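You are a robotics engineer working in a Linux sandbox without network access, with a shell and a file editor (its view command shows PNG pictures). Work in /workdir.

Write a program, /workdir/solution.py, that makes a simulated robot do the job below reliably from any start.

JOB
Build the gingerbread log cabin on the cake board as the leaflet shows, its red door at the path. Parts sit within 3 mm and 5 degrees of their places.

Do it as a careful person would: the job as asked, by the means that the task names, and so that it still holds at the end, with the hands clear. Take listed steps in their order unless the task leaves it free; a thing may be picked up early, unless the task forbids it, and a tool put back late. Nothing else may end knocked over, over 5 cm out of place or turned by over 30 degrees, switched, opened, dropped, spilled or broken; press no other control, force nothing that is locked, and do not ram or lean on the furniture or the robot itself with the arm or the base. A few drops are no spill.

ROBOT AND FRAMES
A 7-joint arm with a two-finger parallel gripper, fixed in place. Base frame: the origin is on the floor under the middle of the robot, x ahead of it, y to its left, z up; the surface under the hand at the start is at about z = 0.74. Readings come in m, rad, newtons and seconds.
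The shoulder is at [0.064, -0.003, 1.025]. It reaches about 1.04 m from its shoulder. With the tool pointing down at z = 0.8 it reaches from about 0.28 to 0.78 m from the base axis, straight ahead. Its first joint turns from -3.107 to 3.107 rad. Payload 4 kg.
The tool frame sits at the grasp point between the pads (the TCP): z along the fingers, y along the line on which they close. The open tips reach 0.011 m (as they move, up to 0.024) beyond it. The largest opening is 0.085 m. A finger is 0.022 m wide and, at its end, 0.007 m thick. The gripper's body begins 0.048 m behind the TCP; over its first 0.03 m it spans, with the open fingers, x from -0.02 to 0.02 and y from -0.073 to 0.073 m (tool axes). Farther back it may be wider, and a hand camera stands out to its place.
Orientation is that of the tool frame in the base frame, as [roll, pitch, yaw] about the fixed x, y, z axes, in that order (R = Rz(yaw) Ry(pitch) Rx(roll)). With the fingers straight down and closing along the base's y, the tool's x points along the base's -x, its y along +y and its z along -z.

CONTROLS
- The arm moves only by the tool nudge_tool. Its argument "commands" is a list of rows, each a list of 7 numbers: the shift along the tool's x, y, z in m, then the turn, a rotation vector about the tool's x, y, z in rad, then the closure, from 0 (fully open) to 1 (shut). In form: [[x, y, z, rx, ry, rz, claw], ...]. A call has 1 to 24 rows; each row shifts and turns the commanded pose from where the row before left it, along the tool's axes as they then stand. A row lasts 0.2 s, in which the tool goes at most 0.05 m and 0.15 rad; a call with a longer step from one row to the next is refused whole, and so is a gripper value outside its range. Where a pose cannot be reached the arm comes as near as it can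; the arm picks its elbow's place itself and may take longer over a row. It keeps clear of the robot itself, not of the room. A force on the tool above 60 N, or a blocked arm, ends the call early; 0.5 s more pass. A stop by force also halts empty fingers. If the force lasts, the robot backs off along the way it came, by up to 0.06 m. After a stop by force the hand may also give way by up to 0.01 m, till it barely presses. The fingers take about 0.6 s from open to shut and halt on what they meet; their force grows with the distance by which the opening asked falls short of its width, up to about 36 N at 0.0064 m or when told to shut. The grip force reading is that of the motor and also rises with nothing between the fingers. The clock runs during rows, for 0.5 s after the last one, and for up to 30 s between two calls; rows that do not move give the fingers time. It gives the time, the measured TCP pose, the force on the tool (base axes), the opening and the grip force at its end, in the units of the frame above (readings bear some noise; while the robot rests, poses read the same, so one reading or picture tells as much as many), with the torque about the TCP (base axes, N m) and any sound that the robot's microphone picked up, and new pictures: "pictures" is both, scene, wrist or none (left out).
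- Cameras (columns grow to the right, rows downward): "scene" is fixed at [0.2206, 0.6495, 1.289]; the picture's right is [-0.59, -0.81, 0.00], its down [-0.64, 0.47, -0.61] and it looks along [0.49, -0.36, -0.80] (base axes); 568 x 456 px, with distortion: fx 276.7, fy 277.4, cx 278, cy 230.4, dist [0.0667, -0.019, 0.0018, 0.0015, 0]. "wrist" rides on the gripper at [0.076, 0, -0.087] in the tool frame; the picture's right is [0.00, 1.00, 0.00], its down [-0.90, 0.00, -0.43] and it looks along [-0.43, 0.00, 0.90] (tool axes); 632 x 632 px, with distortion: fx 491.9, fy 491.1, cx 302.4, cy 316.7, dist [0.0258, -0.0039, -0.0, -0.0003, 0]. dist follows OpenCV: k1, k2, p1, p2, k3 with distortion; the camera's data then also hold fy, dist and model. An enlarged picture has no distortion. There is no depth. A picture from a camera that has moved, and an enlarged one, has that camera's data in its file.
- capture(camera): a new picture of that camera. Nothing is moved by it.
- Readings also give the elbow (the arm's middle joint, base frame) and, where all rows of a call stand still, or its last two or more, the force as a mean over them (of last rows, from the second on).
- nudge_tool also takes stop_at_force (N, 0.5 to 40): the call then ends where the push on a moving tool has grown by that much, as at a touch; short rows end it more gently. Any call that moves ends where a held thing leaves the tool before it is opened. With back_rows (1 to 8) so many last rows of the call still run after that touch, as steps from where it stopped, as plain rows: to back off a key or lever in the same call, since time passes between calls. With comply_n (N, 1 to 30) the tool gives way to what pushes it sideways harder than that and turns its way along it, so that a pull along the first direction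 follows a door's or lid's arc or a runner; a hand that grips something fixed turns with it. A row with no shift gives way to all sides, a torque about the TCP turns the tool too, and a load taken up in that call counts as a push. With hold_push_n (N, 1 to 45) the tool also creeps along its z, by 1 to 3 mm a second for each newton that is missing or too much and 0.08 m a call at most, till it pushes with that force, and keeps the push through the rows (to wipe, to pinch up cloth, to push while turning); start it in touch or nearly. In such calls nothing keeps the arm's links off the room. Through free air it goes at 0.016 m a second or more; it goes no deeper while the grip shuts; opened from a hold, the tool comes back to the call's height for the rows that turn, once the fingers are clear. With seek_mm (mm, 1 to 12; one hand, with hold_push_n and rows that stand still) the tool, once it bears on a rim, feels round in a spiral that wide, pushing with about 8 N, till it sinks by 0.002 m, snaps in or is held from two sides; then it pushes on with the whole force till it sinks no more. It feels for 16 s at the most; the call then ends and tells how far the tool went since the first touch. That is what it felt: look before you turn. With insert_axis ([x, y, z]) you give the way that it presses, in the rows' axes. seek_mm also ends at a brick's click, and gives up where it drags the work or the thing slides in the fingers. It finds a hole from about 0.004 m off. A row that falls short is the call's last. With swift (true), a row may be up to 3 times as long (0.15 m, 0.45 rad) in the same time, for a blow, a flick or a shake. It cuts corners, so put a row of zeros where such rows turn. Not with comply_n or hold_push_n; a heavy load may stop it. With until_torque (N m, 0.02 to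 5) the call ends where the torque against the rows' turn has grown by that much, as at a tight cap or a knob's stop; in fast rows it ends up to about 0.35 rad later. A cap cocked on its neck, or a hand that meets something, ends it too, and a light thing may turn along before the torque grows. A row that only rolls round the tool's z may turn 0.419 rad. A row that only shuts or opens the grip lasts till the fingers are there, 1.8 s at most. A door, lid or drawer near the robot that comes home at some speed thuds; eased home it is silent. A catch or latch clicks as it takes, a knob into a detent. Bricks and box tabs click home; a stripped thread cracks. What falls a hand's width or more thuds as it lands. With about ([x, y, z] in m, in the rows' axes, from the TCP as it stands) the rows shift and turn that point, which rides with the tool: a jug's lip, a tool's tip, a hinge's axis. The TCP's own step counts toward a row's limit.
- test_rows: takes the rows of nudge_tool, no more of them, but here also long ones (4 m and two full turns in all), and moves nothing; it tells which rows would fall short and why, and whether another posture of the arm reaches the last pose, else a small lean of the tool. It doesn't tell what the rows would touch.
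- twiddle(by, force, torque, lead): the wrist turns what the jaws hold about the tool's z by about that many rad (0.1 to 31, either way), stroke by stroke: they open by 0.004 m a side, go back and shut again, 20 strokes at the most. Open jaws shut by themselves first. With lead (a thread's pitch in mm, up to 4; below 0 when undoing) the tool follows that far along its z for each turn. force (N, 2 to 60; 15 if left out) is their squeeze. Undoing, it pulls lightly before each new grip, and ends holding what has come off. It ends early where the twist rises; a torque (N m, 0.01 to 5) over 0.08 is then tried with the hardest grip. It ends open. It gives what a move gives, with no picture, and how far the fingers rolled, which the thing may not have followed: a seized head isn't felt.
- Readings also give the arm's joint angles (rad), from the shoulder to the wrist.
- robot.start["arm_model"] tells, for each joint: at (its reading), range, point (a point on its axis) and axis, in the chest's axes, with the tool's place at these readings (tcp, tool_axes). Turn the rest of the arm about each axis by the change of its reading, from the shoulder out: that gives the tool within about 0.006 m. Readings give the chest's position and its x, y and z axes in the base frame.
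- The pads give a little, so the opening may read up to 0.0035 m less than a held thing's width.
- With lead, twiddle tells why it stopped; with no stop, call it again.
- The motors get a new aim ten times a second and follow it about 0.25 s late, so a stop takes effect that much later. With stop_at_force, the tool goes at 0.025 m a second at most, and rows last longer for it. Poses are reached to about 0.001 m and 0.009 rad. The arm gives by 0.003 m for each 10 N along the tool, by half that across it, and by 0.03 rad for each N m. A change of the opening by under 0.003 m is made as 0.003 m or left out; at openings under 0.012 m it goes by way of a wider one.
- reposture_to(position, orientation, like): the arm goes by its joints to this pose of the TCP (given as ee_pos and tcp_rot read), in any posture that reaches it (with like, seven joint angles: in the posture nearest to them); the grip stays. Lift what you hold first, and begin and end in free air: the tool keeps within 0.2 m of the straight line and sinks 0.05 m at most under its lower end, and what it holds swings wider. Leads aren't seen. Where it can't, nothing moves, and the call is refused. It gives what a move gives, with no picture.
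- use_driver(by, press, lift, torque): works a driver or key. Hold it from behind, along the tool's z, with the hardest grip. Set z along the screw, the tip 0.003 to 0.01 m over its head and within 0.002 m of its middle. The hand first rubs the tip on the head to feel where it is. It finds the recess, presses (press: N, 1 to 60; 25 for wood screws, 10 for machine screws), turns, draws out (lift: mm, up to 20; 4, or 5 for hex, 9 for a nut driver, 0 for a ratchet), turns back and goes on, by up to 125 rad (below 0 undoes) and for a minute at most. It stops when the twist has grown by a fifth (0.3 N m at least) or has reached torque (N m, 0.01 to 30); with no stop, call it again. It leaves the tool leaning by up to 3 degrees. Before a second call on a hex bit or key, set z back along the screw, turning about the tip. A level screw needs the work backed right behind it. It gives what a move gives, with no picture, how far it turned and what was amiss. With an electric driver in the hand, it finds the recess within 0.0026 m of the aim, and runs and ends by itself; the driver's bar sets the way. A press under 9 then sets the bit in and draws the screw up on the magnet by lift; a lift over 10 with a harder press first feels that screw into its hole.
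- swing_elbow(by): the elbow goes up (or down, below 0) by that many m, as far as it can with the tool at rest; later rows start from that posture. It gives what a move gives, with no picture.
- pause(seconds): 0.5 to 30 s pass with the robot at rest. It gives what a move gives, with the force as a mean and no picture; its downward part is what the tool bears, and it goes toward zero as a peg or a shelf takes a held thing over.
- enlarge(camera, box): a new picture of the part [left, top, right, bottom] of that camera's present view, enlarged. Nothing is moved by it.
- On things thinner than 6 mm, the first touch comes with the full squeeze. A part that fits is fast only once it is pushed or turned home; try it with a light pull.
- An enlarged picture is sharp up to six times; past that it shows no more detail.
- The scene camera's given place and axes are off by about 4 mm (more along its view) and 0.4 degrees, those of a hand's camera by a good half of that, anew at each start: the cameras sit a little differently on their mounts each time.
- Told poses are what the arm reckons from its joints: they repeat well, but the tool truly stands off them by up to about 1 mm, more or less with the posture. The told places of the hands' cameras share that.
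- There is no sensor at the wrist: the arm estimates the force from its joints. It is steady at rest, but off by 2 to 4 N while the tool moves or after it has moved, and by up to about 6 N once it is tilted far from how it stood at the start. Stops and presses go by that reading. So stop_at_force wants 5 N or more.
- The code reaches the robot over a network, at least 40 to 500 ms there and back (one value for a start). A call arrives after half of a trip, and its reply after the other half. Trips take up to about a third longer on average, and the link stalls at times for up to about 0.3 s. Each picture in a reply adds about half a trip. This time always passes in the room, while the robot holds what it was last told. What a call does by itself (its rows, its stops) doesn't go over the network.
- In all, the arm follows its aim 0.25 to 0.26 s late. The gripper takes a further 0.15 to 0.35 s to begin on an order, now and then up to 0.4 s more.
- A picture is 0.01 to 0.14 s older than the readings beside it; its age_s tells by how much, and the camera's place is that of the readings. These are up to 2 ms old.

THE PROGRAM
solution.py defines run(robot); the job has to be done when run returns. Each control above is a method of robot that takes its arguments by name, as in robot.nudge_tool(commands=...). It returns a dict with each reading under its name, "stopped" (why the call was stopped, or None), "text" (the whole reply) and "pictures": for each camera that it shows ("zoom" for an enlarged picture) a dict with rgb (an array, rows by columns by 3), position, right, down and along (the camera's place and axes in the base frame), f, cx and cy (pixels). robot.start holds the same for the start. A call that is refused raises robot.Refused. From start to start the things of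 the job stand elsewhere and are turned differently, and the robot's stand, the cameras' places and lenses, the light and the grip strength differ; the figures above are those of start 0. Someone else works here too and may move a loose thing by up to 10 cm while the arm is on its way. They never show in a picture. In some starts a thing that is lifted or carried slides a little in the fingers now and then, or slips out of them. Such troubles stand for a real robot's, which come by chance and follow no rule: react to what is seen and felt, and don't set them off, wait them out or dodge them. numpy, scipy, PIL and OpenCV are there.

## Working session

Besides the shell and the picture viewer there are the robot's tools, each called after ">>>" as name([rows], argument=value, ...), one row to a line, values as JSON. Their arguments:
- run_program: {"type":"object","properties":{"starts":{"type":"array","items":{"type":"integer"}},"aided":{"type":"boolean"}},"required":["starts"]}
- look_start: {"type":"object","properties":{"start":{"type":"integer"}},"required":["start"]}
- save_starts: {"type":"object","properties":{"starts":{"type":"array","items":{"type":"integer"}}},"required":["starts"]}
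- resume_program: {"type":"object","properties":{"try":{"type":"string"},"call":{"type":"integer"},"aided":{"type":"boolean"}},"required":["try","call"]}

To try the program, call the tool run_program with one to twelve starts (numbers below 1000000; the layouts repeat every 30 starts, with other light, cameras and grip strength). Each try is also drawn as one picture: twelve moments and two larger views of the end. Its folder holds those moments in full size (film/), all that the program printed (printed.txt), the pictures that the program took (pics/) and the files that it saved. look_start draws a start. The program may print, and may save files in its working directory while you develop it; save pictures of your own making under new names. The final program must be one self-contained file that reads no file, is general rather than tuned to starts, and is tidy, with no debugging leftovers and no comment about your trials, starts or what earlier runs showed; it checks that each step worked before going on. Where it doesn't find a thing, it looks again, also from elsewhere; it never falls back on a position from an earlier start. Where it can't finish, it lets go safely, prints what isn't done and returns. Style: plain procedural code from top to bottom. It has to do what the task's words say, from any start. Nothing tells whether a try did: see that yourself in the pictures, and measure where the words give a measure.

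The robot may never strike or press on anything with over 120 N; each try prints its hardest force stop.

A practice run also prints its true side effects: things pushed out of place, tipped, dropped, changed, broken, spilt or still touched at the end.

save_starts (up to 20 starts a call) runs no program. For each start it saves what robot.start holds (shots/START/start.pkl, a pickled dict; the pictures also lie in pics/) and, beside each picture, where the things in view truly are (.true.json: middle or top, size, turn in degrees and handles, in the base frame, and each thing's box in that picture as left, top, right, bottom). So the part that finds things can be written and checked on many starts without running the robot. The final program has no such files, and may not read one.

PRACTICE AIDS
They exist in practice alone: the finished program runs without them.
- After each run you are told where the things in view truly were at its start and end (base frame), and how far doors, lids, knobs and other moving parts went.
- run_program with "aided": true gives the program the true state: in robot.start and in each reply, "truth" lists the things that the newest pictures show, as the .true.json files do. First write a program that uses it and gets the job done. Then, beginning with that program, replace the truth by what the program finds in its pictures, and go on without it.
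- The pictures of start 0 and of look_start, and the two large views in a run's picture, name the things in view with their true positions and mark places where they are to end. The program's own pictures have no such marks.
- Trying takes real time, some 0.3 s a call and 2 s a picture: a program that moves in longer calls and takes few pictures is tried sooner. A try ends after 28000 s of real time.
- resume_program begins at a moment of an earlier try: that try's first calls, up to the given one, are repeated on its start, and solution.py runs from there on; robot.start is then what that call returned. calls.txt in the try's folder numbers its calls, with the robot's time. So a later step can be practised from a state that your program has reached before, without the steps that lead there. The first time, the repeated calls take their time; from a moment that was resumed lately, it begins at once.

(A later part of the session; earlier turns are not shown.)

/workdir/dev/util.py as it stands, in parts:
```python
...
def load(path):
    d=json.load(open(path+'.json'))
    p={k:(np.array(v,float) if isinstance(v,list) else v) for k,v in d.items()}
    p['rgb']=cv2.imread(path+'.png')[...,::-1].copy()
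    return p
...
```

View /workdir/dev/a.png

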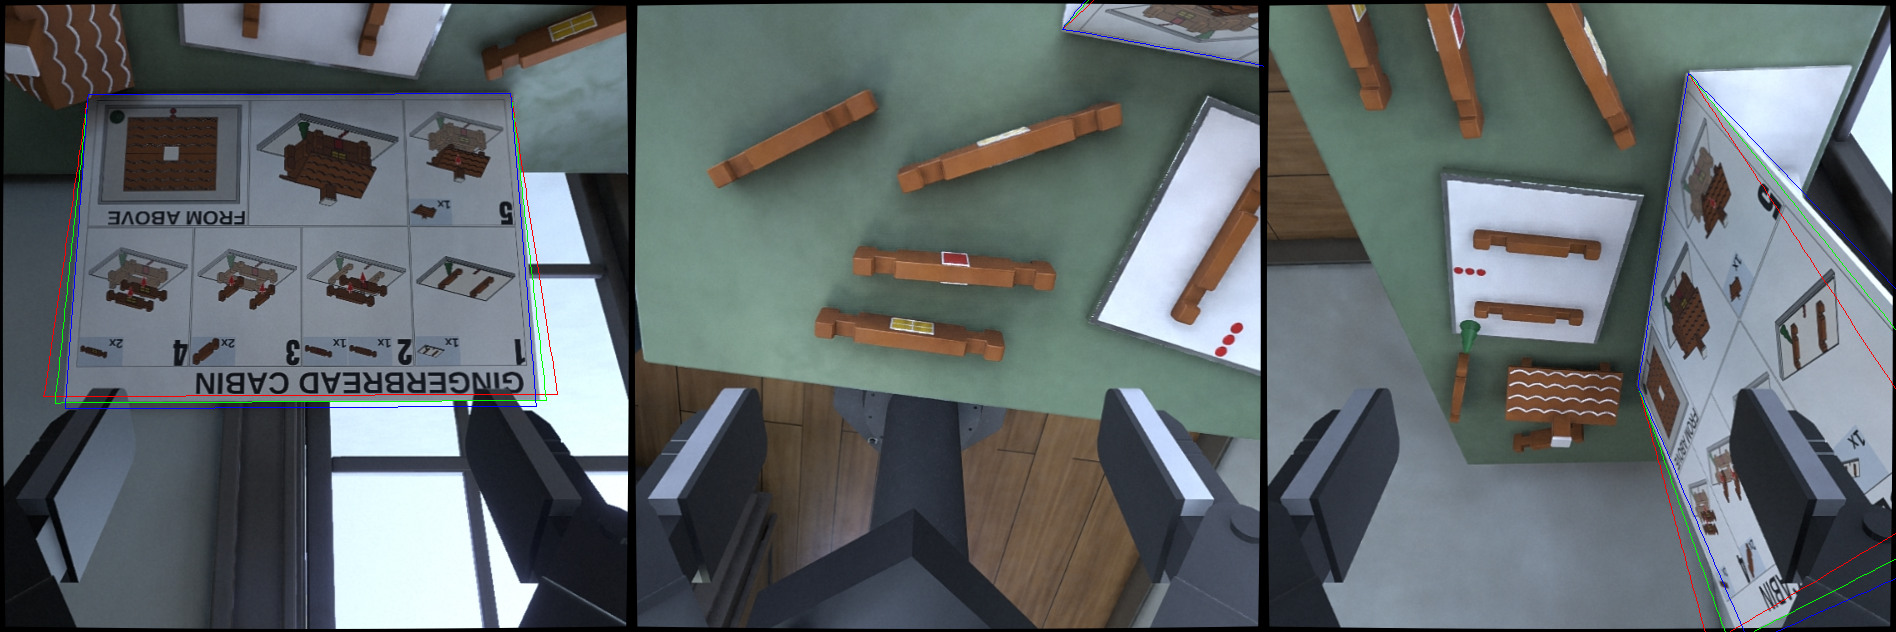

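View /workdir/dev/b.png

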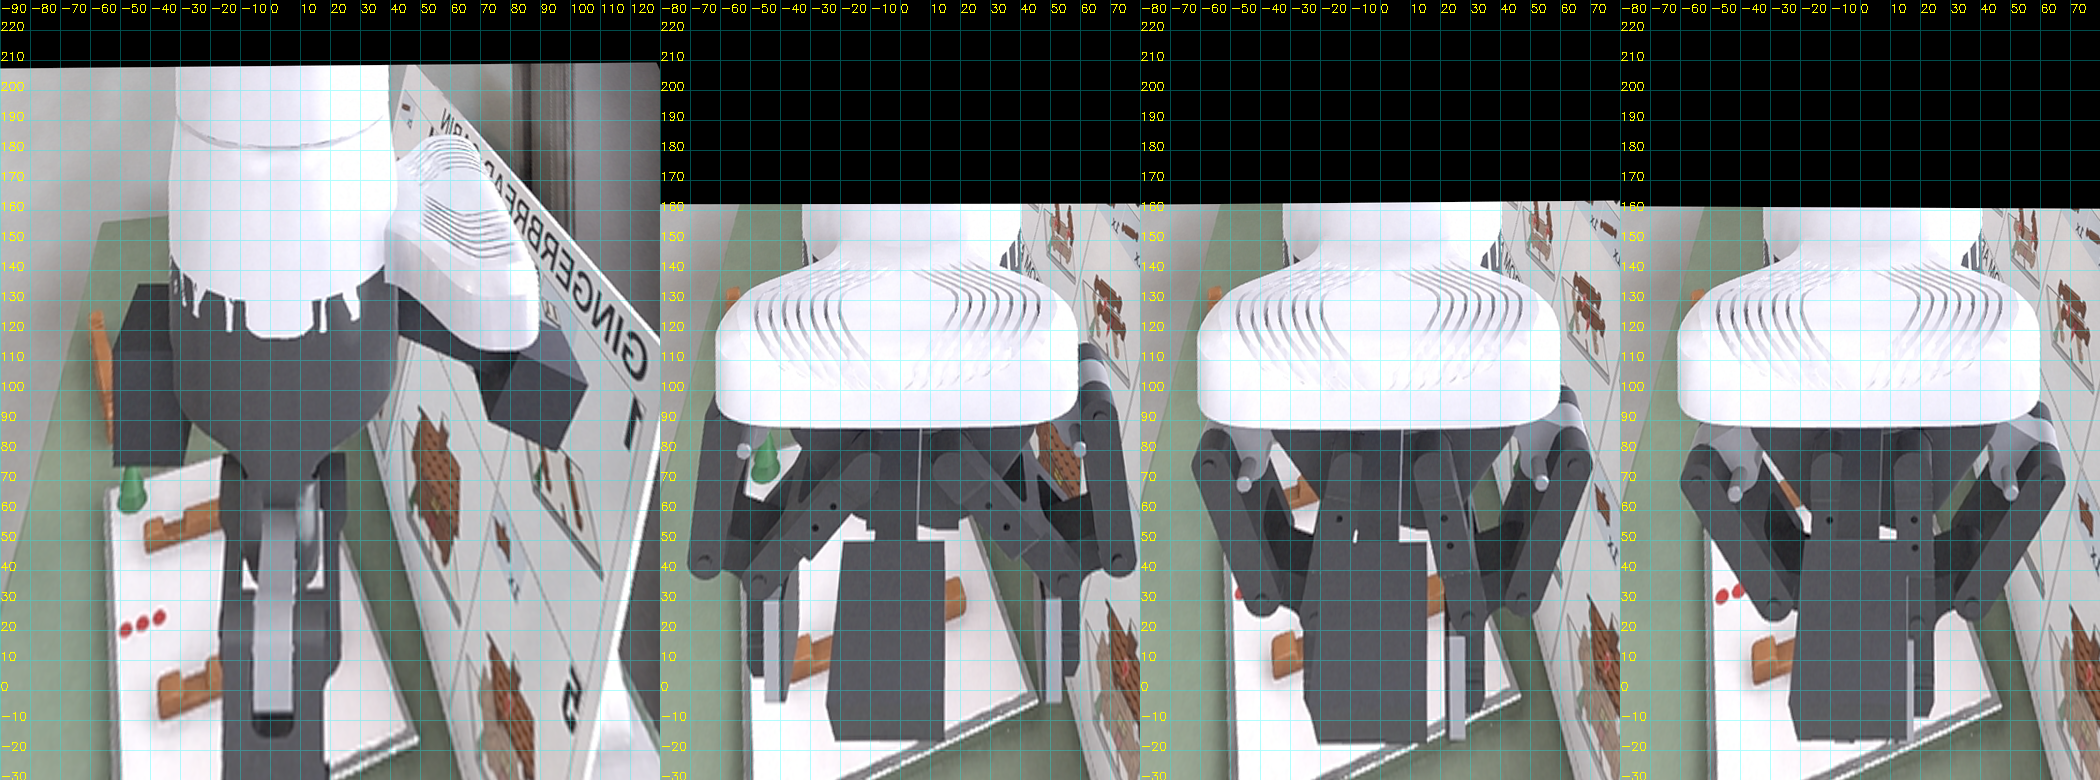

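```bash
cd /workdir; df -h . | tail -1; python3 -c "
import pickle,numpy as np
for i in range(20):
    s=pickle.load(open(f'shots/{i}/start.pkl','rb')); m=s['arm_model']; P=np.array(m['point'])
    w=s['pictures']['wrist']
    print(i,s['joint angles'],s['chest position'],np.round([np.linalg.norm(P[3]-P[1]),np.linalg.norm(P[5]-P[3]),np.linalg.norm(m['tcp']-P[5])],4),P[0],np.round(w['position']-s['ee_pos'],4),w['cx'],w['cy'],w['dist'][0])
"
```

```text
/dev/vda        252G  1.5G   80G   2% /
0 [0.883, 0.316, 0.0, 1.548, -0.002, 1.276, 2.258] [-0.0001, 0.0001, 1.0247] [0.4207 0.3144 0.3095] [ 0.06    0.     -0.1284] [-0.0767 -0.0003  0.0881] 302.4 316.7 0.0258
1 [0.935, 0.216, -0.066, 1.604, 0.016, 1.321, 2.138] [-0.0001, -0.0, 1.0249] [0.4207 0.3144 0.3095] [ 0.06    0.     -0.1284] [-0.0764  0.0009  0.0876] 302.4 316.7 0.0258
2 [0.513, 0.463, -0.192, 1.283, 0.086, 1.401, 2.44] [-0.0001, -0.0, 1.0247] [0.4208 0.3144 0.3095] [ 0.06    0.     -0.1284] [-0.0771 -0.0001  0.0876] 302.4 316.7 0.0258
3 [-0.805, 0.723, -1.642, 1.513, 0.724, 1.662, 2.36] [-0.0002, 0.0001, 1.0246] [0.4209 0.3145 0.3095] [ 0.06    0.     -0.1284] [-0.0746 -0.0007  0.0878] 302.4 316.7 0.0258
4 [-0.012, 0.475, 0.62, 1.337, -0.271, 1.414, -2.52] [0.0001, -0.0, 1.0247] [0.4208 0.3144 0.3095] [ 0.06    0.     -0.1284] [-0.0764  0.0005  0.0877] 302.4 316.7 0.0258
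5 [2.121, -0.756, 1.429, 1.62, 0.749, 1.632, 2.454] [-0.0001, -0.0, 1.025] [0.4209 0.3144 0.3095] [ 0.06    0.     -0.1284] [-0.0748 -0.0004  0.0876] 302.4 316.7 0.0258
6 [0.529, 0.386, -0.227, 1.431, 0.087, 1.335, 2.382] [0.0001, 0.0001, 1.0248] [0.4208 0.3145 0.3095] [ 0.06    0.     -0.1284] [-0.0749 -0.0015  0.0877] 302.4 316.7 0.0258
7 [0.241, 0.326, -0.459, 1.688, 0.154, 1.164, 2.4] [0.0001, 0.0001, 1.0248] [0.4208 0.3144 0.3095] [ 0.06    0.     -0.1284] [-0.0752 -0.001   0.0877] 302.4 316.7 0.0258
8 [-0.208, 0.29, -0.813, 1.531, 0.209, 1.41, 2.522] [-0.0001, 0.0, 1.0248] [0.4208 0.3144 0.3095] [ 0.06    0.     -0.1284] [-0.0756  0.0006  0.0875] 302.4 316.7 0.0258
9 [1.201, 0.353, 0.0, 1.55, 0.0, 1.241, 1.941] [-0.0001, 0.0001, 1.0246] [0.4208 0.3144 0.3095] [ 0.06    0.     -0.1284] [-0.0749  0.0005  0.0877] 302.4 316.7 0.0258
10 [-0.407, 0.414, -1.131, 1.47, 0.375, 1.494, 2.421] [-0.0001, 0.0, 1.0249] [0.4209 0.3144 0.3095] [ 0.06    0.     -0.1284] [-0.0747 -0.0007  0.0876] 302.4 316.7 0.0258
11 [0.888, 0.298, -0.037, 1.477, 0.01, 1.363, 2.213] [0.0002, 0.0, 1.0247] [0.4207 0.3144 0.3095] [ 0.06    0.     -0.1284] [-0.0759  0.0008  0.0875] 302.4 316.7 0.0258
12 [-0.548, 0.431, -1.136, 1.546, 0.393, 1.415, 2.527] [0.0, -0.0001, 1.0249] [0.4208 0.3144 0.3095] [ 0.06    0.     -0.1284] [-0.0764  0.0009  0.0875] 302.4 316.7 0.0258
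13 [0.527, 0.358, -0.166, 1.309, 0.058, 1.478, 2.454] [0.0002, -0.0, 1.0248] [0.4208 0.3145 0.3095] [ 0.06    0.     -0.1284] [-0.0751  0.0004  0.0874] 302.4 316.7 0.0258
14 [-0.073, 0.489, 0.632, 1.37, -0.288, 1.374, -2.436] [-0.0001, -0.0001, 1.0248] [0.4208 0.3144 0.3095] [ 0.06    0.     -0.1284] [-0.0758  0.0009  0.0875] 302.4 316.7 0.0258
15 [1.122, 0.293, -0.037, 1.431, 0.01, 1.417, 1.984] [-0.0, -0.0001, 1.0247] [0.4207 0.3145 0.3095] [ 0.06    0.     -0.1284] [-0.0765  0.0004  0.088 ] 302.4 316.7 0.0258
16 [2.136, -0.761, 1.417, 1.6, 0.756, 1.653, 2.443] [0.0001, 0.0001, 1.0247] [0.4209 0.3145 0.3095] [ 0.06    0.     -0.1284] [-0.0748 -0.0003  0.0875] 302.4 316.7 0.0258
17 [1.138, 0.45, 0.0, 1.48, 0.0, 1.211, 2.005] [-0.0001, 0.0001, 1.0248] [0.4207 0.3144 0.3095] [ 0.06    0.     -0.1284] [-0.0765  0.0002  0.0876] 302.4 316.7 0.0258
18 [1.141, 0.307, -0.017, 1.504, 0.005, 1.33, 1.983] [-0.0, -0.0001, 1.0248] [0.4207 0.3144 0.3095] [ 0.06    0.     -0.1284] [-0.075   0.0008  0.0879] 302.4 316.7 0.0258
19 [-0.433, 0.625, -0.939, 1.408, 0.504, 1.36, 2.621] [-0.0, 0.0001, 1.025] [0.4208 0.3145 0.3095] [ 0.06    0.     -0.1284] [-0.0766 -0.0006  0.0874] 302.4 316.7 0.0258
```

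```bash
cd /workdir; ls; ls dev runs; cat dev/lib0.py; cat dev/util.py; cat dev/core0.py
```

```text
dev
pics
runs
shots
solution.py
start0
dev:
a.png
b.png
core0.py
lib0.py
m_scene.png
m_wrist.png
mont.py
mount0.npy
roof0.npy
t1.py
t2.py
t3.py
t4.py
t5.py
util.py

runs:
002_start1
003_start0
004_start0
005_start0
006_start0
import numpy as np, cv2, pickle
from scipy.spatial.transform import Rotation as Rot

def pose(r):
    return np.array(r["ee_pos"], float), Rot.from_euler("xyz", r["tcp_rot"]).as_matrix()

def tool(heading, lean=0.0):
    """Tool pointing down, leaning outward (along heading) by lean; camera on the side opposite to heading."""
    h = np.array([np.cos(heading), np.sin(heading), 0])
    z = np.sin(lean) * h + np.array([0, 0, -np.cos(lean)])
    x = -np.cos(lean) * h + np.array([0, 0, -np.sin(lean)])
    return np.column_stack([x, np.cross(z, x), z])

def rows_to(p0, R0, p1, R1, claw, step=0.04, turn=0.13):
    rv = Rot.from_matrix(R0.T @ R1).as_rotvec()
    n = int(max(1, np.ceil(np.linalg.norm(p1 - p0) / step), np.ceil(np.linalg.norm(rv) / turn)))
    rows = []
    R = R0
    for i in range(n):
        rows.append([*(R.T @ (p1 - p0) / n), *(rv / n), claw])
        R = R @ Rot.from_rotvec(rv / n).as_matrix()
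    return [[float(v) for v in r] for r in rows]

class S: pass
def go(robot, p, R, claw=0, pictures="none", **kw):
    p0, R0 = pose(S.r)
    rows = rows_to(p0, R0, np.array(p, float), R, claw)
    for i in range(0, len(rows), 24):
        S.r = robot.nudge_tool(commands=rows[i:i+24], pictures=pictures if i + 24 >= len(rows) else "none", **kw)
    p1, R1 = pose(S.r)
    print("go", np.round(p, 4), "err", np.round(p1 - p, 4), np.round(Rot.from_matrix(R.T @ R1).as_rotvec(), 4), S.r["stopped"], S.r["joint angles"], S.r["contact_force"])
    return S.r

CAM = np.array([0.076, 0, -0.087])
def view(robot, c, heading, lean, dist, up=0.25, claw=0):
    R = tool(np.radians(heading), np.radians(lean))
    along = R @ np.array([-0.43, 0, 0.9]); down = R @ np.array([-0.9, 0, -0.43])
    d = along - up * down; d /= np.linalg.norm(d)
    cam = np.array(c) - dist * d
    return go(robot, cam - R @ CAM, R, claw, pictures="wrist")
def zoom(robot, c, half, cam="wrist"):
    p = S.r["pictures"][cam]
    d = np.array(c) - p["position"]
    z = d @ p["along"]
    u = p["cx"] + p["f"] * (d @ p["right"]) / z; v = p["cy"] + p["f"] * (d @ p["down"]) / z
    h = half * p["f"] / z
    H, W = p["rgb"].shape[:2]
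    robot.enlarge(camera=cam, box=[int(max(0, u - h)), int(max(0, v - h)), int(min(W - 1, u + h)), int(min(H - 1, v + h))])
import json,cv2,numpy as np
def load(path):
    d=json.load(open(path+'.json'))
    p={k:(np.array(v,float) if isinstance(v,list) else v) for k,v in d.items()}
    p['rgb']=cv2.imread(path+'.png')[...,::-1].copy()
    return p
def project(p,P):
    d=np.asarray(P,float)-p['position']
    z=d@p['along']; x=d@p['right']/z; y=d@p['down']/z
    if 'dist' in p:
        k1,k2,p1,p2,k3=p['dist']; r2=x*x+y*y; g=1+k1*r2+k2*r2*r2+k3*r2**3
        x,y=x*g+2*p1*x*y+p2*(r2+2*x*x), y*g+p1*(r2+2*y*y)+2*p2*x*y
    return np.stack([p['cx']+p['f']*x,p['cy']+p.get('fy',p['f'])*y],-1)
def rect(p,o,u,v,ur,vr,s=10,grid=5):
    U,V=np.meshgrid(np.arange(ur[0]*s,ur[1]*s)/s,np.arange(vr[1]*s,vr[0]*s,-1)/s)
    q=project(p,np.array(o)+U[...,None]*np.array(u)/1000+V[...,None]*np.array(v)/1000).astype(np.float32)
    im=cv2.remap(p['rgb'],q[...,0],q[...,1],cv2.INTER_CUBIC)[...,::-1].copy()
    im=(255*(im/255.)**0.7).astype(np.uint8)
    ov=im.copy()
    for a in range(ur[0]//grid*grid,ur[1],grid):
        x=int((a-ur[0])*s); cv2.line(ov,(x,0),(x,im.shape[0]),(255,255,0) if a%10==0 else (0,0,0),1)
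    for a in range(vr[0]//grid*grid,vr[1],grid):
        y=int((vr[1]-a)*s); cv2.line(ov,(0,y),(im.shape[1],y),(255,255,0) if a%10==0 else (0,0,0),1)
    im=cv2.addWeighted(im,0.7,ov,0.3,0)
    for a in range(ur[0]//10*10,ur[1],10): cv2.putText(im,str(a),(int((a-ur[0])*s),12),0,0.4,(0,255,255),1)
    for a in range(vr[0]//10*10,vr[1],10): cv2.putText(im,str(a),(0,int((vr[1]-a)*s)),0,0.4,(0,255,255),1)
    return im
def ax(deg): 
    a=np.radians(deg); return np.array([np.cos(a),np.sin(a),0]),np.array([-np.sin(a),np.cos(a),0]),np.array([0,0,1.])
import itertools
import cv2
import numpy as np
from scipy.spatial.transform import Rotation

MM = 0.001
def frame(xyz=(0, 0, 0), turn=(0, 0, 0)):
    T = np.eye(4)
    T[:3, :3] = Rotation.from_rotvec(turn).as_matrix()
    T[:3, 3] = xyz
    return T
inv = np.linalg.inv
def moved(T, points):
    return points @ T[:3, :3].T + T[:3, 3]
def box(x0, x1, y0, y1, z0, z1):
    return MM * np.array(list(itertools.product((x0, x1), (y0, y1), (z0, z1))), float)

def log_block(x0, x1, z0, z1, cut0, cut1, bevel=0.5):
    pts = []
    for z, s in ((z0, 1), (z1, -1)):
        for y, dz in ((6.5 - bevel, 0), (6.5, bevel)):
            for x, cut, d in ((x0, cut0, 1), (x1, cut1, -1)):
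                for side in (-1, 1):
                    pts += [(x + d * cut, side * y, z + s * dz), (x + d * dz, side * y, z + s * max(cut, dz))]
    return MM * np.unique(np.array(pts, float), axis=0)

def log_shape(half, low=-14, high=14, bevel=0.5, end=2.0):
    a, b = half - 22 - 7.3, half - 22 + 7.3
    return [log_block(-a, a, low, high, 1.5, 1.5,bevel), log_block(b, half, low, high, 1.5, end,bevel), log_block(-half, -b, low, high, end, 1.5,bevel),
            log_block(1 - half, half - 1, max(low, -7), min(high, 7), 0, 0,bevel)]

def make_view(pic):
    K = np.array([[pic["f"], 0, pic["cx"]], [0, pic.get("fy", pic["f"]), pic["cy"]], [0, 0, 1]])
    rgb = pic["rgb"]
    if 'dist' in pic: rgb = cv2.undistort(rgb, K, np.array(pic["dist"], float))
    rgb = rgb.astype(np.float32)
    r, g, b = np.log(cv2.GaussianBlur(rgb, (0, 0), 0.8) + 3).transpose(2, 0, 1)
    told = np.eye(4)
    told[:3, :3] = Rotation.from_matrix(np.column_stack([pic["right"], pic["down"], pic["along"]])).as_matrix()
    told[:3, 3] = pic["position"]
    hidden = np.zeros(r.shape, np.uint8)
    if 'dist' in pic:
        hidden[380:, :145] = 1; hidden[380:, 455:] = 1
    hidden[:3] = hidden[-3:] = 1; hidden[:, :3] = hidden[:, -3:] = 1
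    return {"K": K, "rgb": rgb, "red": r - g, "green": g - (r + b) / 2, "told": told, "cam": told, "hidden": hidden}

def project(view, points, cam=None):
    p = moved(inv(view["cam"] if cam is None else cam), points)
    return p[..., :2] / np.maximum(p[..., 2:], 0.005) * np.diag(view["K"])[:2] + view["K"][:2, 2]

def sample(image, uv, linear=True):
    uv = uv.astype(np.float32)
    return cv2.remap(image, uv[..., 0], uv[..., 1], cv2.INTER_LINEAR if linear else cv2.INTER_NEAREST, borderMode=cv2.BORDER_REPLICATE)

def silhouette(view, solids):
    mask = np.zeros(view["red"].shape, np.uint8)
    for s in solids:
        cv2.fillConvexPoly(mask, cv2.convexHull(np.round(project(view, s) * 8).astype(np.int32)), 1, shift=3)
    return mask

def outline(view, solids, others=(), step=3):
    """index pairs + weights"""
    out = []
    for k, s in enumerate(solids):
        uv = project(view, s)
        i = cv2.convexHull(uv.astype(np.float32), returnPoints=False)[:, 0]
        j = np.roll(i, -1)
        d = uv[j] - uv[i]; L = np.linalg.norm(d, axis=1)
        n = np.round(L / step).astype(int)
        for a, b, m, dd, l in zip(i, j, n, d, L):
            for t in (np.arange(m) + 0.5) / max(m, 1):
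                out.append((k, a, b, t, dd[1] / l, -dd[0] / l))
    out = np.array(out)
    idx = out[:, :3].astype(int); t = out[:, 3:4]; normal = out[:, 4:]
    off = np.cumsum([0] + [len(s) for s in solids])
    ia, ib = off[idx[:, 0]] + idx[:, 1], off[idx[:, 0]] + idx[:, 2]
    V = np.vstack(solids)
    P = V[ia] * (1 - t) + V[ib] * t
    uv = project(view, P)
    blocked = silhouette(view, list(solids) + list(others)) | view["hidden"]
    keep = ~sample(blocked, uv[:, None] + normal[:, None] * np.array([2, 4, 6])[:, None], False).any(1)
    keep &= ~sample(view["hidden"], uv[:, None] - normal[:, None] * np.array([0, 4])[:, None], False).any(1)
    return ia[keep], ib[keep], t[keep], normal[keep], uv[keep]

def edges(view, uv, normal, reach, level=0.25):
    steps = np.arange(-reach - 3, reach + 4)
    line = uv[:, None] + normal[:, None] * steps[:, None]
    b = sample(view["red"], line) > level
    cross = b[:, :-5] & b[:, 1:-4] & b[:, 2:-3] & ~b[:, 3:-2] & ~b[:, 4:-1] & ~b[:, 5:]
    at = steps[2:-3] + 0.5
    best = np.argmin(np.abs(at) + 1000 * ~cross, axis=1)
    found = cross[np.arange(len(uv)), best]
    off = at[best]
    fine = np.arange(-3, 3.1, 0.5)
    for _ in range(2):
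        c = sample(view["rgb"], uv[:, None] + normal[:, None] * (off[:, None] + fine)[..., None])
        span = c[:, :2].mean(1) - c[:, -2:].mean(1)
        share = np.einsum("ntc,nc->nt", c - c[:, -2:].mean(1)[:, None], span) / (np.sum(span ** 2, 1)[:, None] + 1)
        off = off + np.clip(0.5 * np.clip(share, 0, 1)[:, 2:-2].sum(1) - 2.25, -1.5, 1.5)
    return off, found

def gn(views, solids_fn, x0, sigma, reaches=(20, 12, 6, 3, 3, 3), others=(), mount_at=None, verbose=False):
    """generic: x -> list of world solids; mount_at index of 6 mount params"""
    x = np.array(x0, float); sigma = np.array(sigma, float); x00 = x.copy()
    cam = lambda v, x: v["told"] @ frame(x[mount_at:mount_at + 3], x[mount_at + 3:mount_at + 6]) if mount_at is not None else v["cam"]
    for reach in reaches:
        data = []
        for v in views:
            v["cam"] = cam(v, x)
            ia, ib, t, n, uv = outline(v, solids_fn(x), others)
            off, ok = edges(v, uv, n, reach)
            data.append((v, ia[ok], ib[ok], t[ok], n[ok], (uv + n * off[:, None])[ok], len(ok)))
        def res(x):
            V = np.vstack(solids_fn(x))
            return [np.sum((project(v, V[ia] * (1 - t) + V[ib] * t, cam(v, x)) - e) * n, 1) for v, ia, ib, t, n, e, _ in data]
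        for _ in range(3):
            r = np.concatenate(res(x))
            J = np.stack([(np.concatenate(res(x + 1e-3 * sigma[k] * np.eye(len(x))[k])) - r) / 1e-3 for k in range(len(x))], 1)
            w = 1 / (1 + (r / (reach / 5)) ** 2) / 1.5 ** 2
            x += sigma * np.linalg.solve(J.T @ (J * w[:, None]) + np.eye(len(x)), -J.T @ (w * r) - (x - x00) / sigma)
    if verbose:
        print([f"{len(r)}/{d[-1]} {np.median(r):.2f} {np.median(abs(r)):.2f}" for r, d in zip(res(x), data)])
    for v in views: v["cam"] = cam(v, x)
    return x

def draw(v, solids, others=()):
    im = v["rgb"][..., ::-1].astype(np.uint8).copy()
    ia, ib, t, n, uv = outline(v, solids, others)
    off, ok = edges(v, uv, n, 3)
    for q, o, k in zip(uv, off, ok):
        cv2.circle(im, tuple(np.round(q * 8).astype(int)), 6, (0, 255, 0) if k and abs(o) < 1 else (0, 0, 255), -1, shift=3)
    return im
```

```bash
cd /workdir; cat solution.py; cat dev/t5.py; cat dev/mont.py; ls shots/0 shots/0/pics; cat shots/0/pics/*wrist.true.json | head -120
```

```text
import numpy as np, cv2, pickle
from scipy.spatial.transform import Rotation as Rot

def pose(r):
    return np.array(r["ee_pos"], float), Rot.from_euler("xyz", r["tcp_rot"]).as_matrix()

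def tool(heading, lean=0.0):
    """Tool pointing down, leaning outward (along heading) by lean; camera on the side opposite to heading."""
    h = np.array([np.cos(heading), np.sin(heading), 0])
    z = np.sin(lean) * h + np.array([0, 0, -np.cos(lean)])
    x = -np.cos(lean) * h + np.array([0, 0, -np.sin(lean)])
    return np.column_stack([x, np.cross(z, x), z])

def rows_to(p0, R0, p1, R1, claw, step=0.04, turn=0.13):
    rv = Rot.from_matrix(R0.T @ R1).as_rotvec()
    n = int(max(1, np.ceil(np.linalg.norm(p1 - p0) / step), np.ceil(np.linalg.norm(rv) / turn)))
    rows = []
    R = R0
    for i in range(n):
        rows.append([*(R.T @ (p1 - p0) / n), *(rv / n), claw])
        R = R @ Rot.from_rotvec(rv / n).as_matrix()
    return [[float(v) for v in r] for r in rows]

class S: pass
def go(robot, p, R, claw=0, pictures="none", **kw):
    p0, R0 = pose(S.r)
    rows = rows_to(p0, R0, np.array(p, float), R, claw)
    for i in range(0, len(rows), 24):
        S.r = robot.nudge_tool(commands=rows[i:i+24], pictures=pictures if i + 24 >= len(rows) else "none", **kw)
    p1, R1 = pose(S.r)
    print("go", np.round(p, 4), "err", np.round(p1 - p, 4), np.round(Rot.from_matrix(R.T @ R1).as_rotvec(), 4), S.r["stopped"], S.r["joint angles"], S.r["contact_force"])
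    return S.r

CAM = np.array([0.076, 0, -0.087])
def view(robot, c, heading, lean, dist, up=0.25, claw=0):
    R = tool(np.radians(heading), np.radians(lean))
    along = R @ np.array([-0.43, 0, 0.9]); down = R @ np.array([-0.9, 0, -0.43])
    d = along - up * down; d /= np.linalg.norm(d)
    cam = np.array(c) - dist * d
    return go(robot, cam - R @ CAM, R, claw, pictures="wrist")
def zoom(robot, c, half, cam="wrist"):
    p = S.r["pictures"][cam]
    d = np.array(c) - p["position"]
    z = d @ p["along"]
    u = p["cx"] + p["f"] * (d @ p["right"]) / z; v = p["cy"] + p["f"] * (d @ p["down"]) / z
    h = half * p["f"] / z
    H, W = p["rgb"].shape[:2]
    robot.enlarge(camera=cam, box=[int(max(0, u - h)), int(max(0, v - h)), int(min(W - 1, u + h)), int(min(H - 1, v + h))])

def still(robot, claw=0):
    S.r = robot.nudge_tool(commands=[[0] * 6 + [claw]], pictures="wrist")
def look(robot, c, heading, lean, dist, up=0.25):
    R = tool(np.radians(heading), np.radians(lean))
    along = R @ np.array([-0.43, 0, 0.9]); down = R @ np.array([-0.9, 0, -0.43])
    d = along - up * down; d /= np.linalg.norm(d)
    go(robot, np.array(c) - dist * d - R @ CAM, R); still(robot)

def run(robot):
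    S.r = robot.start
    b = np.array([0.574, 0.313, 0.75]); f = np.array([0.745, 0.169, 0.775])
    go(robot, [0.45, 0.25, 1.0], tool(np.radians(-40), 0))
    for h, l, d in ((-40, 0, 0.25), (-80, -10, 0.2), (-145, -25, 0.25), (-145, -45, 0.22), (-210, -10, 0.2), (-250, 0, 0.25)):
        look(robot, b, h, l, d)
    go(robot, [0.55, 0.15, 1.0], tool(np.radians(-160), -0.4))
    look(robot, f, -143, -25, 0.25)
    look(robot, f, -143, -60, 0.25); zoom(robot, f, 0.08)
    look(robot, f, -143, -90, 0.27, 0.2); zoom(robot, f, 0.08)
    go(robot, [0.55, 0.1, 1.0], tool(np.radians(-160), -0.4))
    look(robot, f, -190, -55, 0.25); zoom(robot, f, 0.09)
    go(robot, [0.55, 0.1, 1.0], tool(np.radians(-160), -0.2))
    go(robot, [0.55, 0.2, 1.0], tool(np.radians(-60), 0))
    look(robot, f, -53, 25, 0.25); zoom(robot, f, 0.09)
    go(robot, [0.45, 0.25, 1.0], tool(np.radians(-60), 0))
    go(robot, [0.42, 0.55, 1.05], tool(np.radians(-45), 0.5)); still(robot)
    go(robot, [0.4, 0.4, 1.0], tool(np.radians(-90), 0))
    # aim steps
    for k in range(14):
        S.r = robot.nudge_tool(commands=[[0.0003, 0, 0, 0, 0, 0, 0]], pictures="none"); print(S.r["ee_pos"], S.r["tcp_rot"], S.r["joint angles"])
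    for k in range(10):
        S.r = robot.nudge_tool(commands=[[0, 0, 0, 0, 0, 0.002, 0]], pictures="none"); print(S.r["ee_pos"], S.r["tcp_rot"], S.r["joint angles"])
from util import load
import util
from core0 import *
np.set_printoptions(precision=4,suppress=True,linewidth=150)
L=frame((0.712,0.43,0.74),(0,0,np.radians(-45)))
ims=[]
for p in ('../runs/003_start0/pics/001_wrist','../runs/005_start0/pics/052_wrist','../runs/006_start0/pics/045_wrist'):
    try: v=make_view(load(p))
    except Exception as e: print(e); continue
    im=v['rgb'][...,::-1].astype(np.uint8).copy()
    for back,col in ((0.04,(0,0,255)),(0.06,(0,255,0)),(0.08,(255,0,0))):
        c=np.array([[-.21,-.0575,0],[.21,-.0575,0],[.21,-.0575+back,.296],[-.21,-.0575+back,.296]])
        P=np.vstack([np.linspace(c[i],c[(i+1)%4],50) for i in range(4)])
        cv2.polylines(im,[project(v,moved(L,P)).round().astype(np.int32)],True,col,1)
    ims.append(im)
cv2.imwrite('a.png',np.hstack(ims))
# gripper in scene zoom
P='../runs/005_start0/pics/'
def toolpose(w):
    w=load(w); T=np.eye(4); T[:3,:3]=np.column_stack([w['right'],w['down'],w['along']]); T[:3,3]=w['position']
    C=np.eye(4); C[:3,:3]=np.array([[0,1,0],[-.9034,0,-.4288],[-.4288,0,.9034]]).T; C[:3,3]=[.0767,0,-.088]
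    return T@inv(C)
import glob; print(sorted(glob.glob(P+'*wrist.png')))
T=toolpose(sorted(glob.glob(P+'*wrist.png'))[5][:-4]); print(T)
a=util.rect(load(P+'053_zoom'),T[:3,3],T[:3,0],-T[:3,2],(-90,130),(-30,230),3,10)
outs=[a]
for w,z in ((6,'056'),(7,'059'),(8,'062')):
    T=toolpose(sorted(glob.glob(P+'*wrist.png'))[w][:-4])
    outs.append(util.rect(load(P+z+'_zoom'),T[:3,3]+0.011*T[:3,0],T[:3,1],-T[:3,2],(-80,80),(-30,230),3,10))
cv2.imwrite('b.png',np.hstack(outs))
import sys,cv2,numpy as np,glob,os
def mont(files,out,cols=3,size=632):
    ims=[]
    for f in files:
        im=cv2.imread(f); s=size/max(im.shape[:2]); im=cv2.resize(im,None,fx=s,fy=s,interpolation=cv2.INTER_AREA)
        c=np.zeros((size,size,3),np.uint8); c[:im.shape[0],:im.shape[1]]=im[:size,:size]
        cv2.putText(c,os.path.basename(f)[:-4],(4,16),0,0.55,(0,255,255),2); ims.append(c)
    while len(ims)%cols: ims.append(np.zeros_like(ims[0]))
    cv2.imwrite(out,np.vstack([np.hstack(ims[i:i+cols]) for i in range(0,len(ims),cols)]))
if __name__=="__main__":
    mont(sys.argv[4:],sys.argv[1],int(sys.argv[2]),int(sys.argv[3]))
shots/0:
pics
start.pkl

shots/0/pics:
000_scene.json
000_scene.png
000_scene.true.json
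000_wrist.json
000_wrist.png
000_wrist.true.json
{"time_s": 0.0, "things": [{"name": "cake board", "centre": [0.574, 0.313, 0.764], "size": [0.22, 0.17, 0.048], "yaw": -55.0, "tilt": 0, "foot_top_z": [0.74, 0.788], "box": [134, 322, 425, 550]}, {"name": "door log", "centre": [0.384, 0.454, 0.754], "size": [0.144, 0.013, 0.028], "yaw": -41.0, "tilt": 0, "foot_top_z": [0.74, 0.768], "box": [382, 183, 544, 336]}, {"name": "long log", "centre": [0.642, 0.079, 0.754], "size": [0.144, 0.013, 0.028], "yaw": 119.0, "tilt": 0, "foot_top_z": [0.74, 0.768]}, {"name": "short log", "centre": [0.35, 0.587, 0.754], "size": [0.116, 0.013, 0.028], "yaw": -12.0, "tilt": 0, "foot_top_z": [0.74, 0.768], "box": [593, 198, 635, 297]}, {"name": "window log", "centre": [0.326, 0.429, 0.754], "size": [0.144, 0.013, 0.028], "yaw": -45.0, "tilt": 0, "foot_top_z": [0.74, 0.768], "box": [352, 100, 530, 264]}, {"name": "short log", "centre": [0.829, 0.049, 0.754], "size": [0.116, 0.013, 0.028], "yaw": 64.0, "tilt": 0, "foot_top_z": [0.74, 0.768], "box": [67, 616, 107, 651]}, {"name": "window log", "centre": [0.459, 0.502, 0.754], "size": [0.144, 0.013, 0.028], "yaw": 161.0, "tilt": 0, "foot_top_z": [0.74, 0.768], "box": [453, 264, 563, 423]}, {"name": "cabin roof", "centre": [0.745, 0.169, 0.784], "size": [0.144, 0.126, 0.089], "yaw": 37.0, "tilt": 0, "foot_top_z": [0.74, 0.829], "box": [72, 515, 236, 651]}, {"name": "cabin leaflet", "centre": [0.712, 0.43, 0.888], "size": [0.42, 0.115, 0.296], "yaw": -45.0, "tilt": 0, "foot_top_z": [0.74, 1.036], "box": [221, 403, 594, 651]}]}
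```

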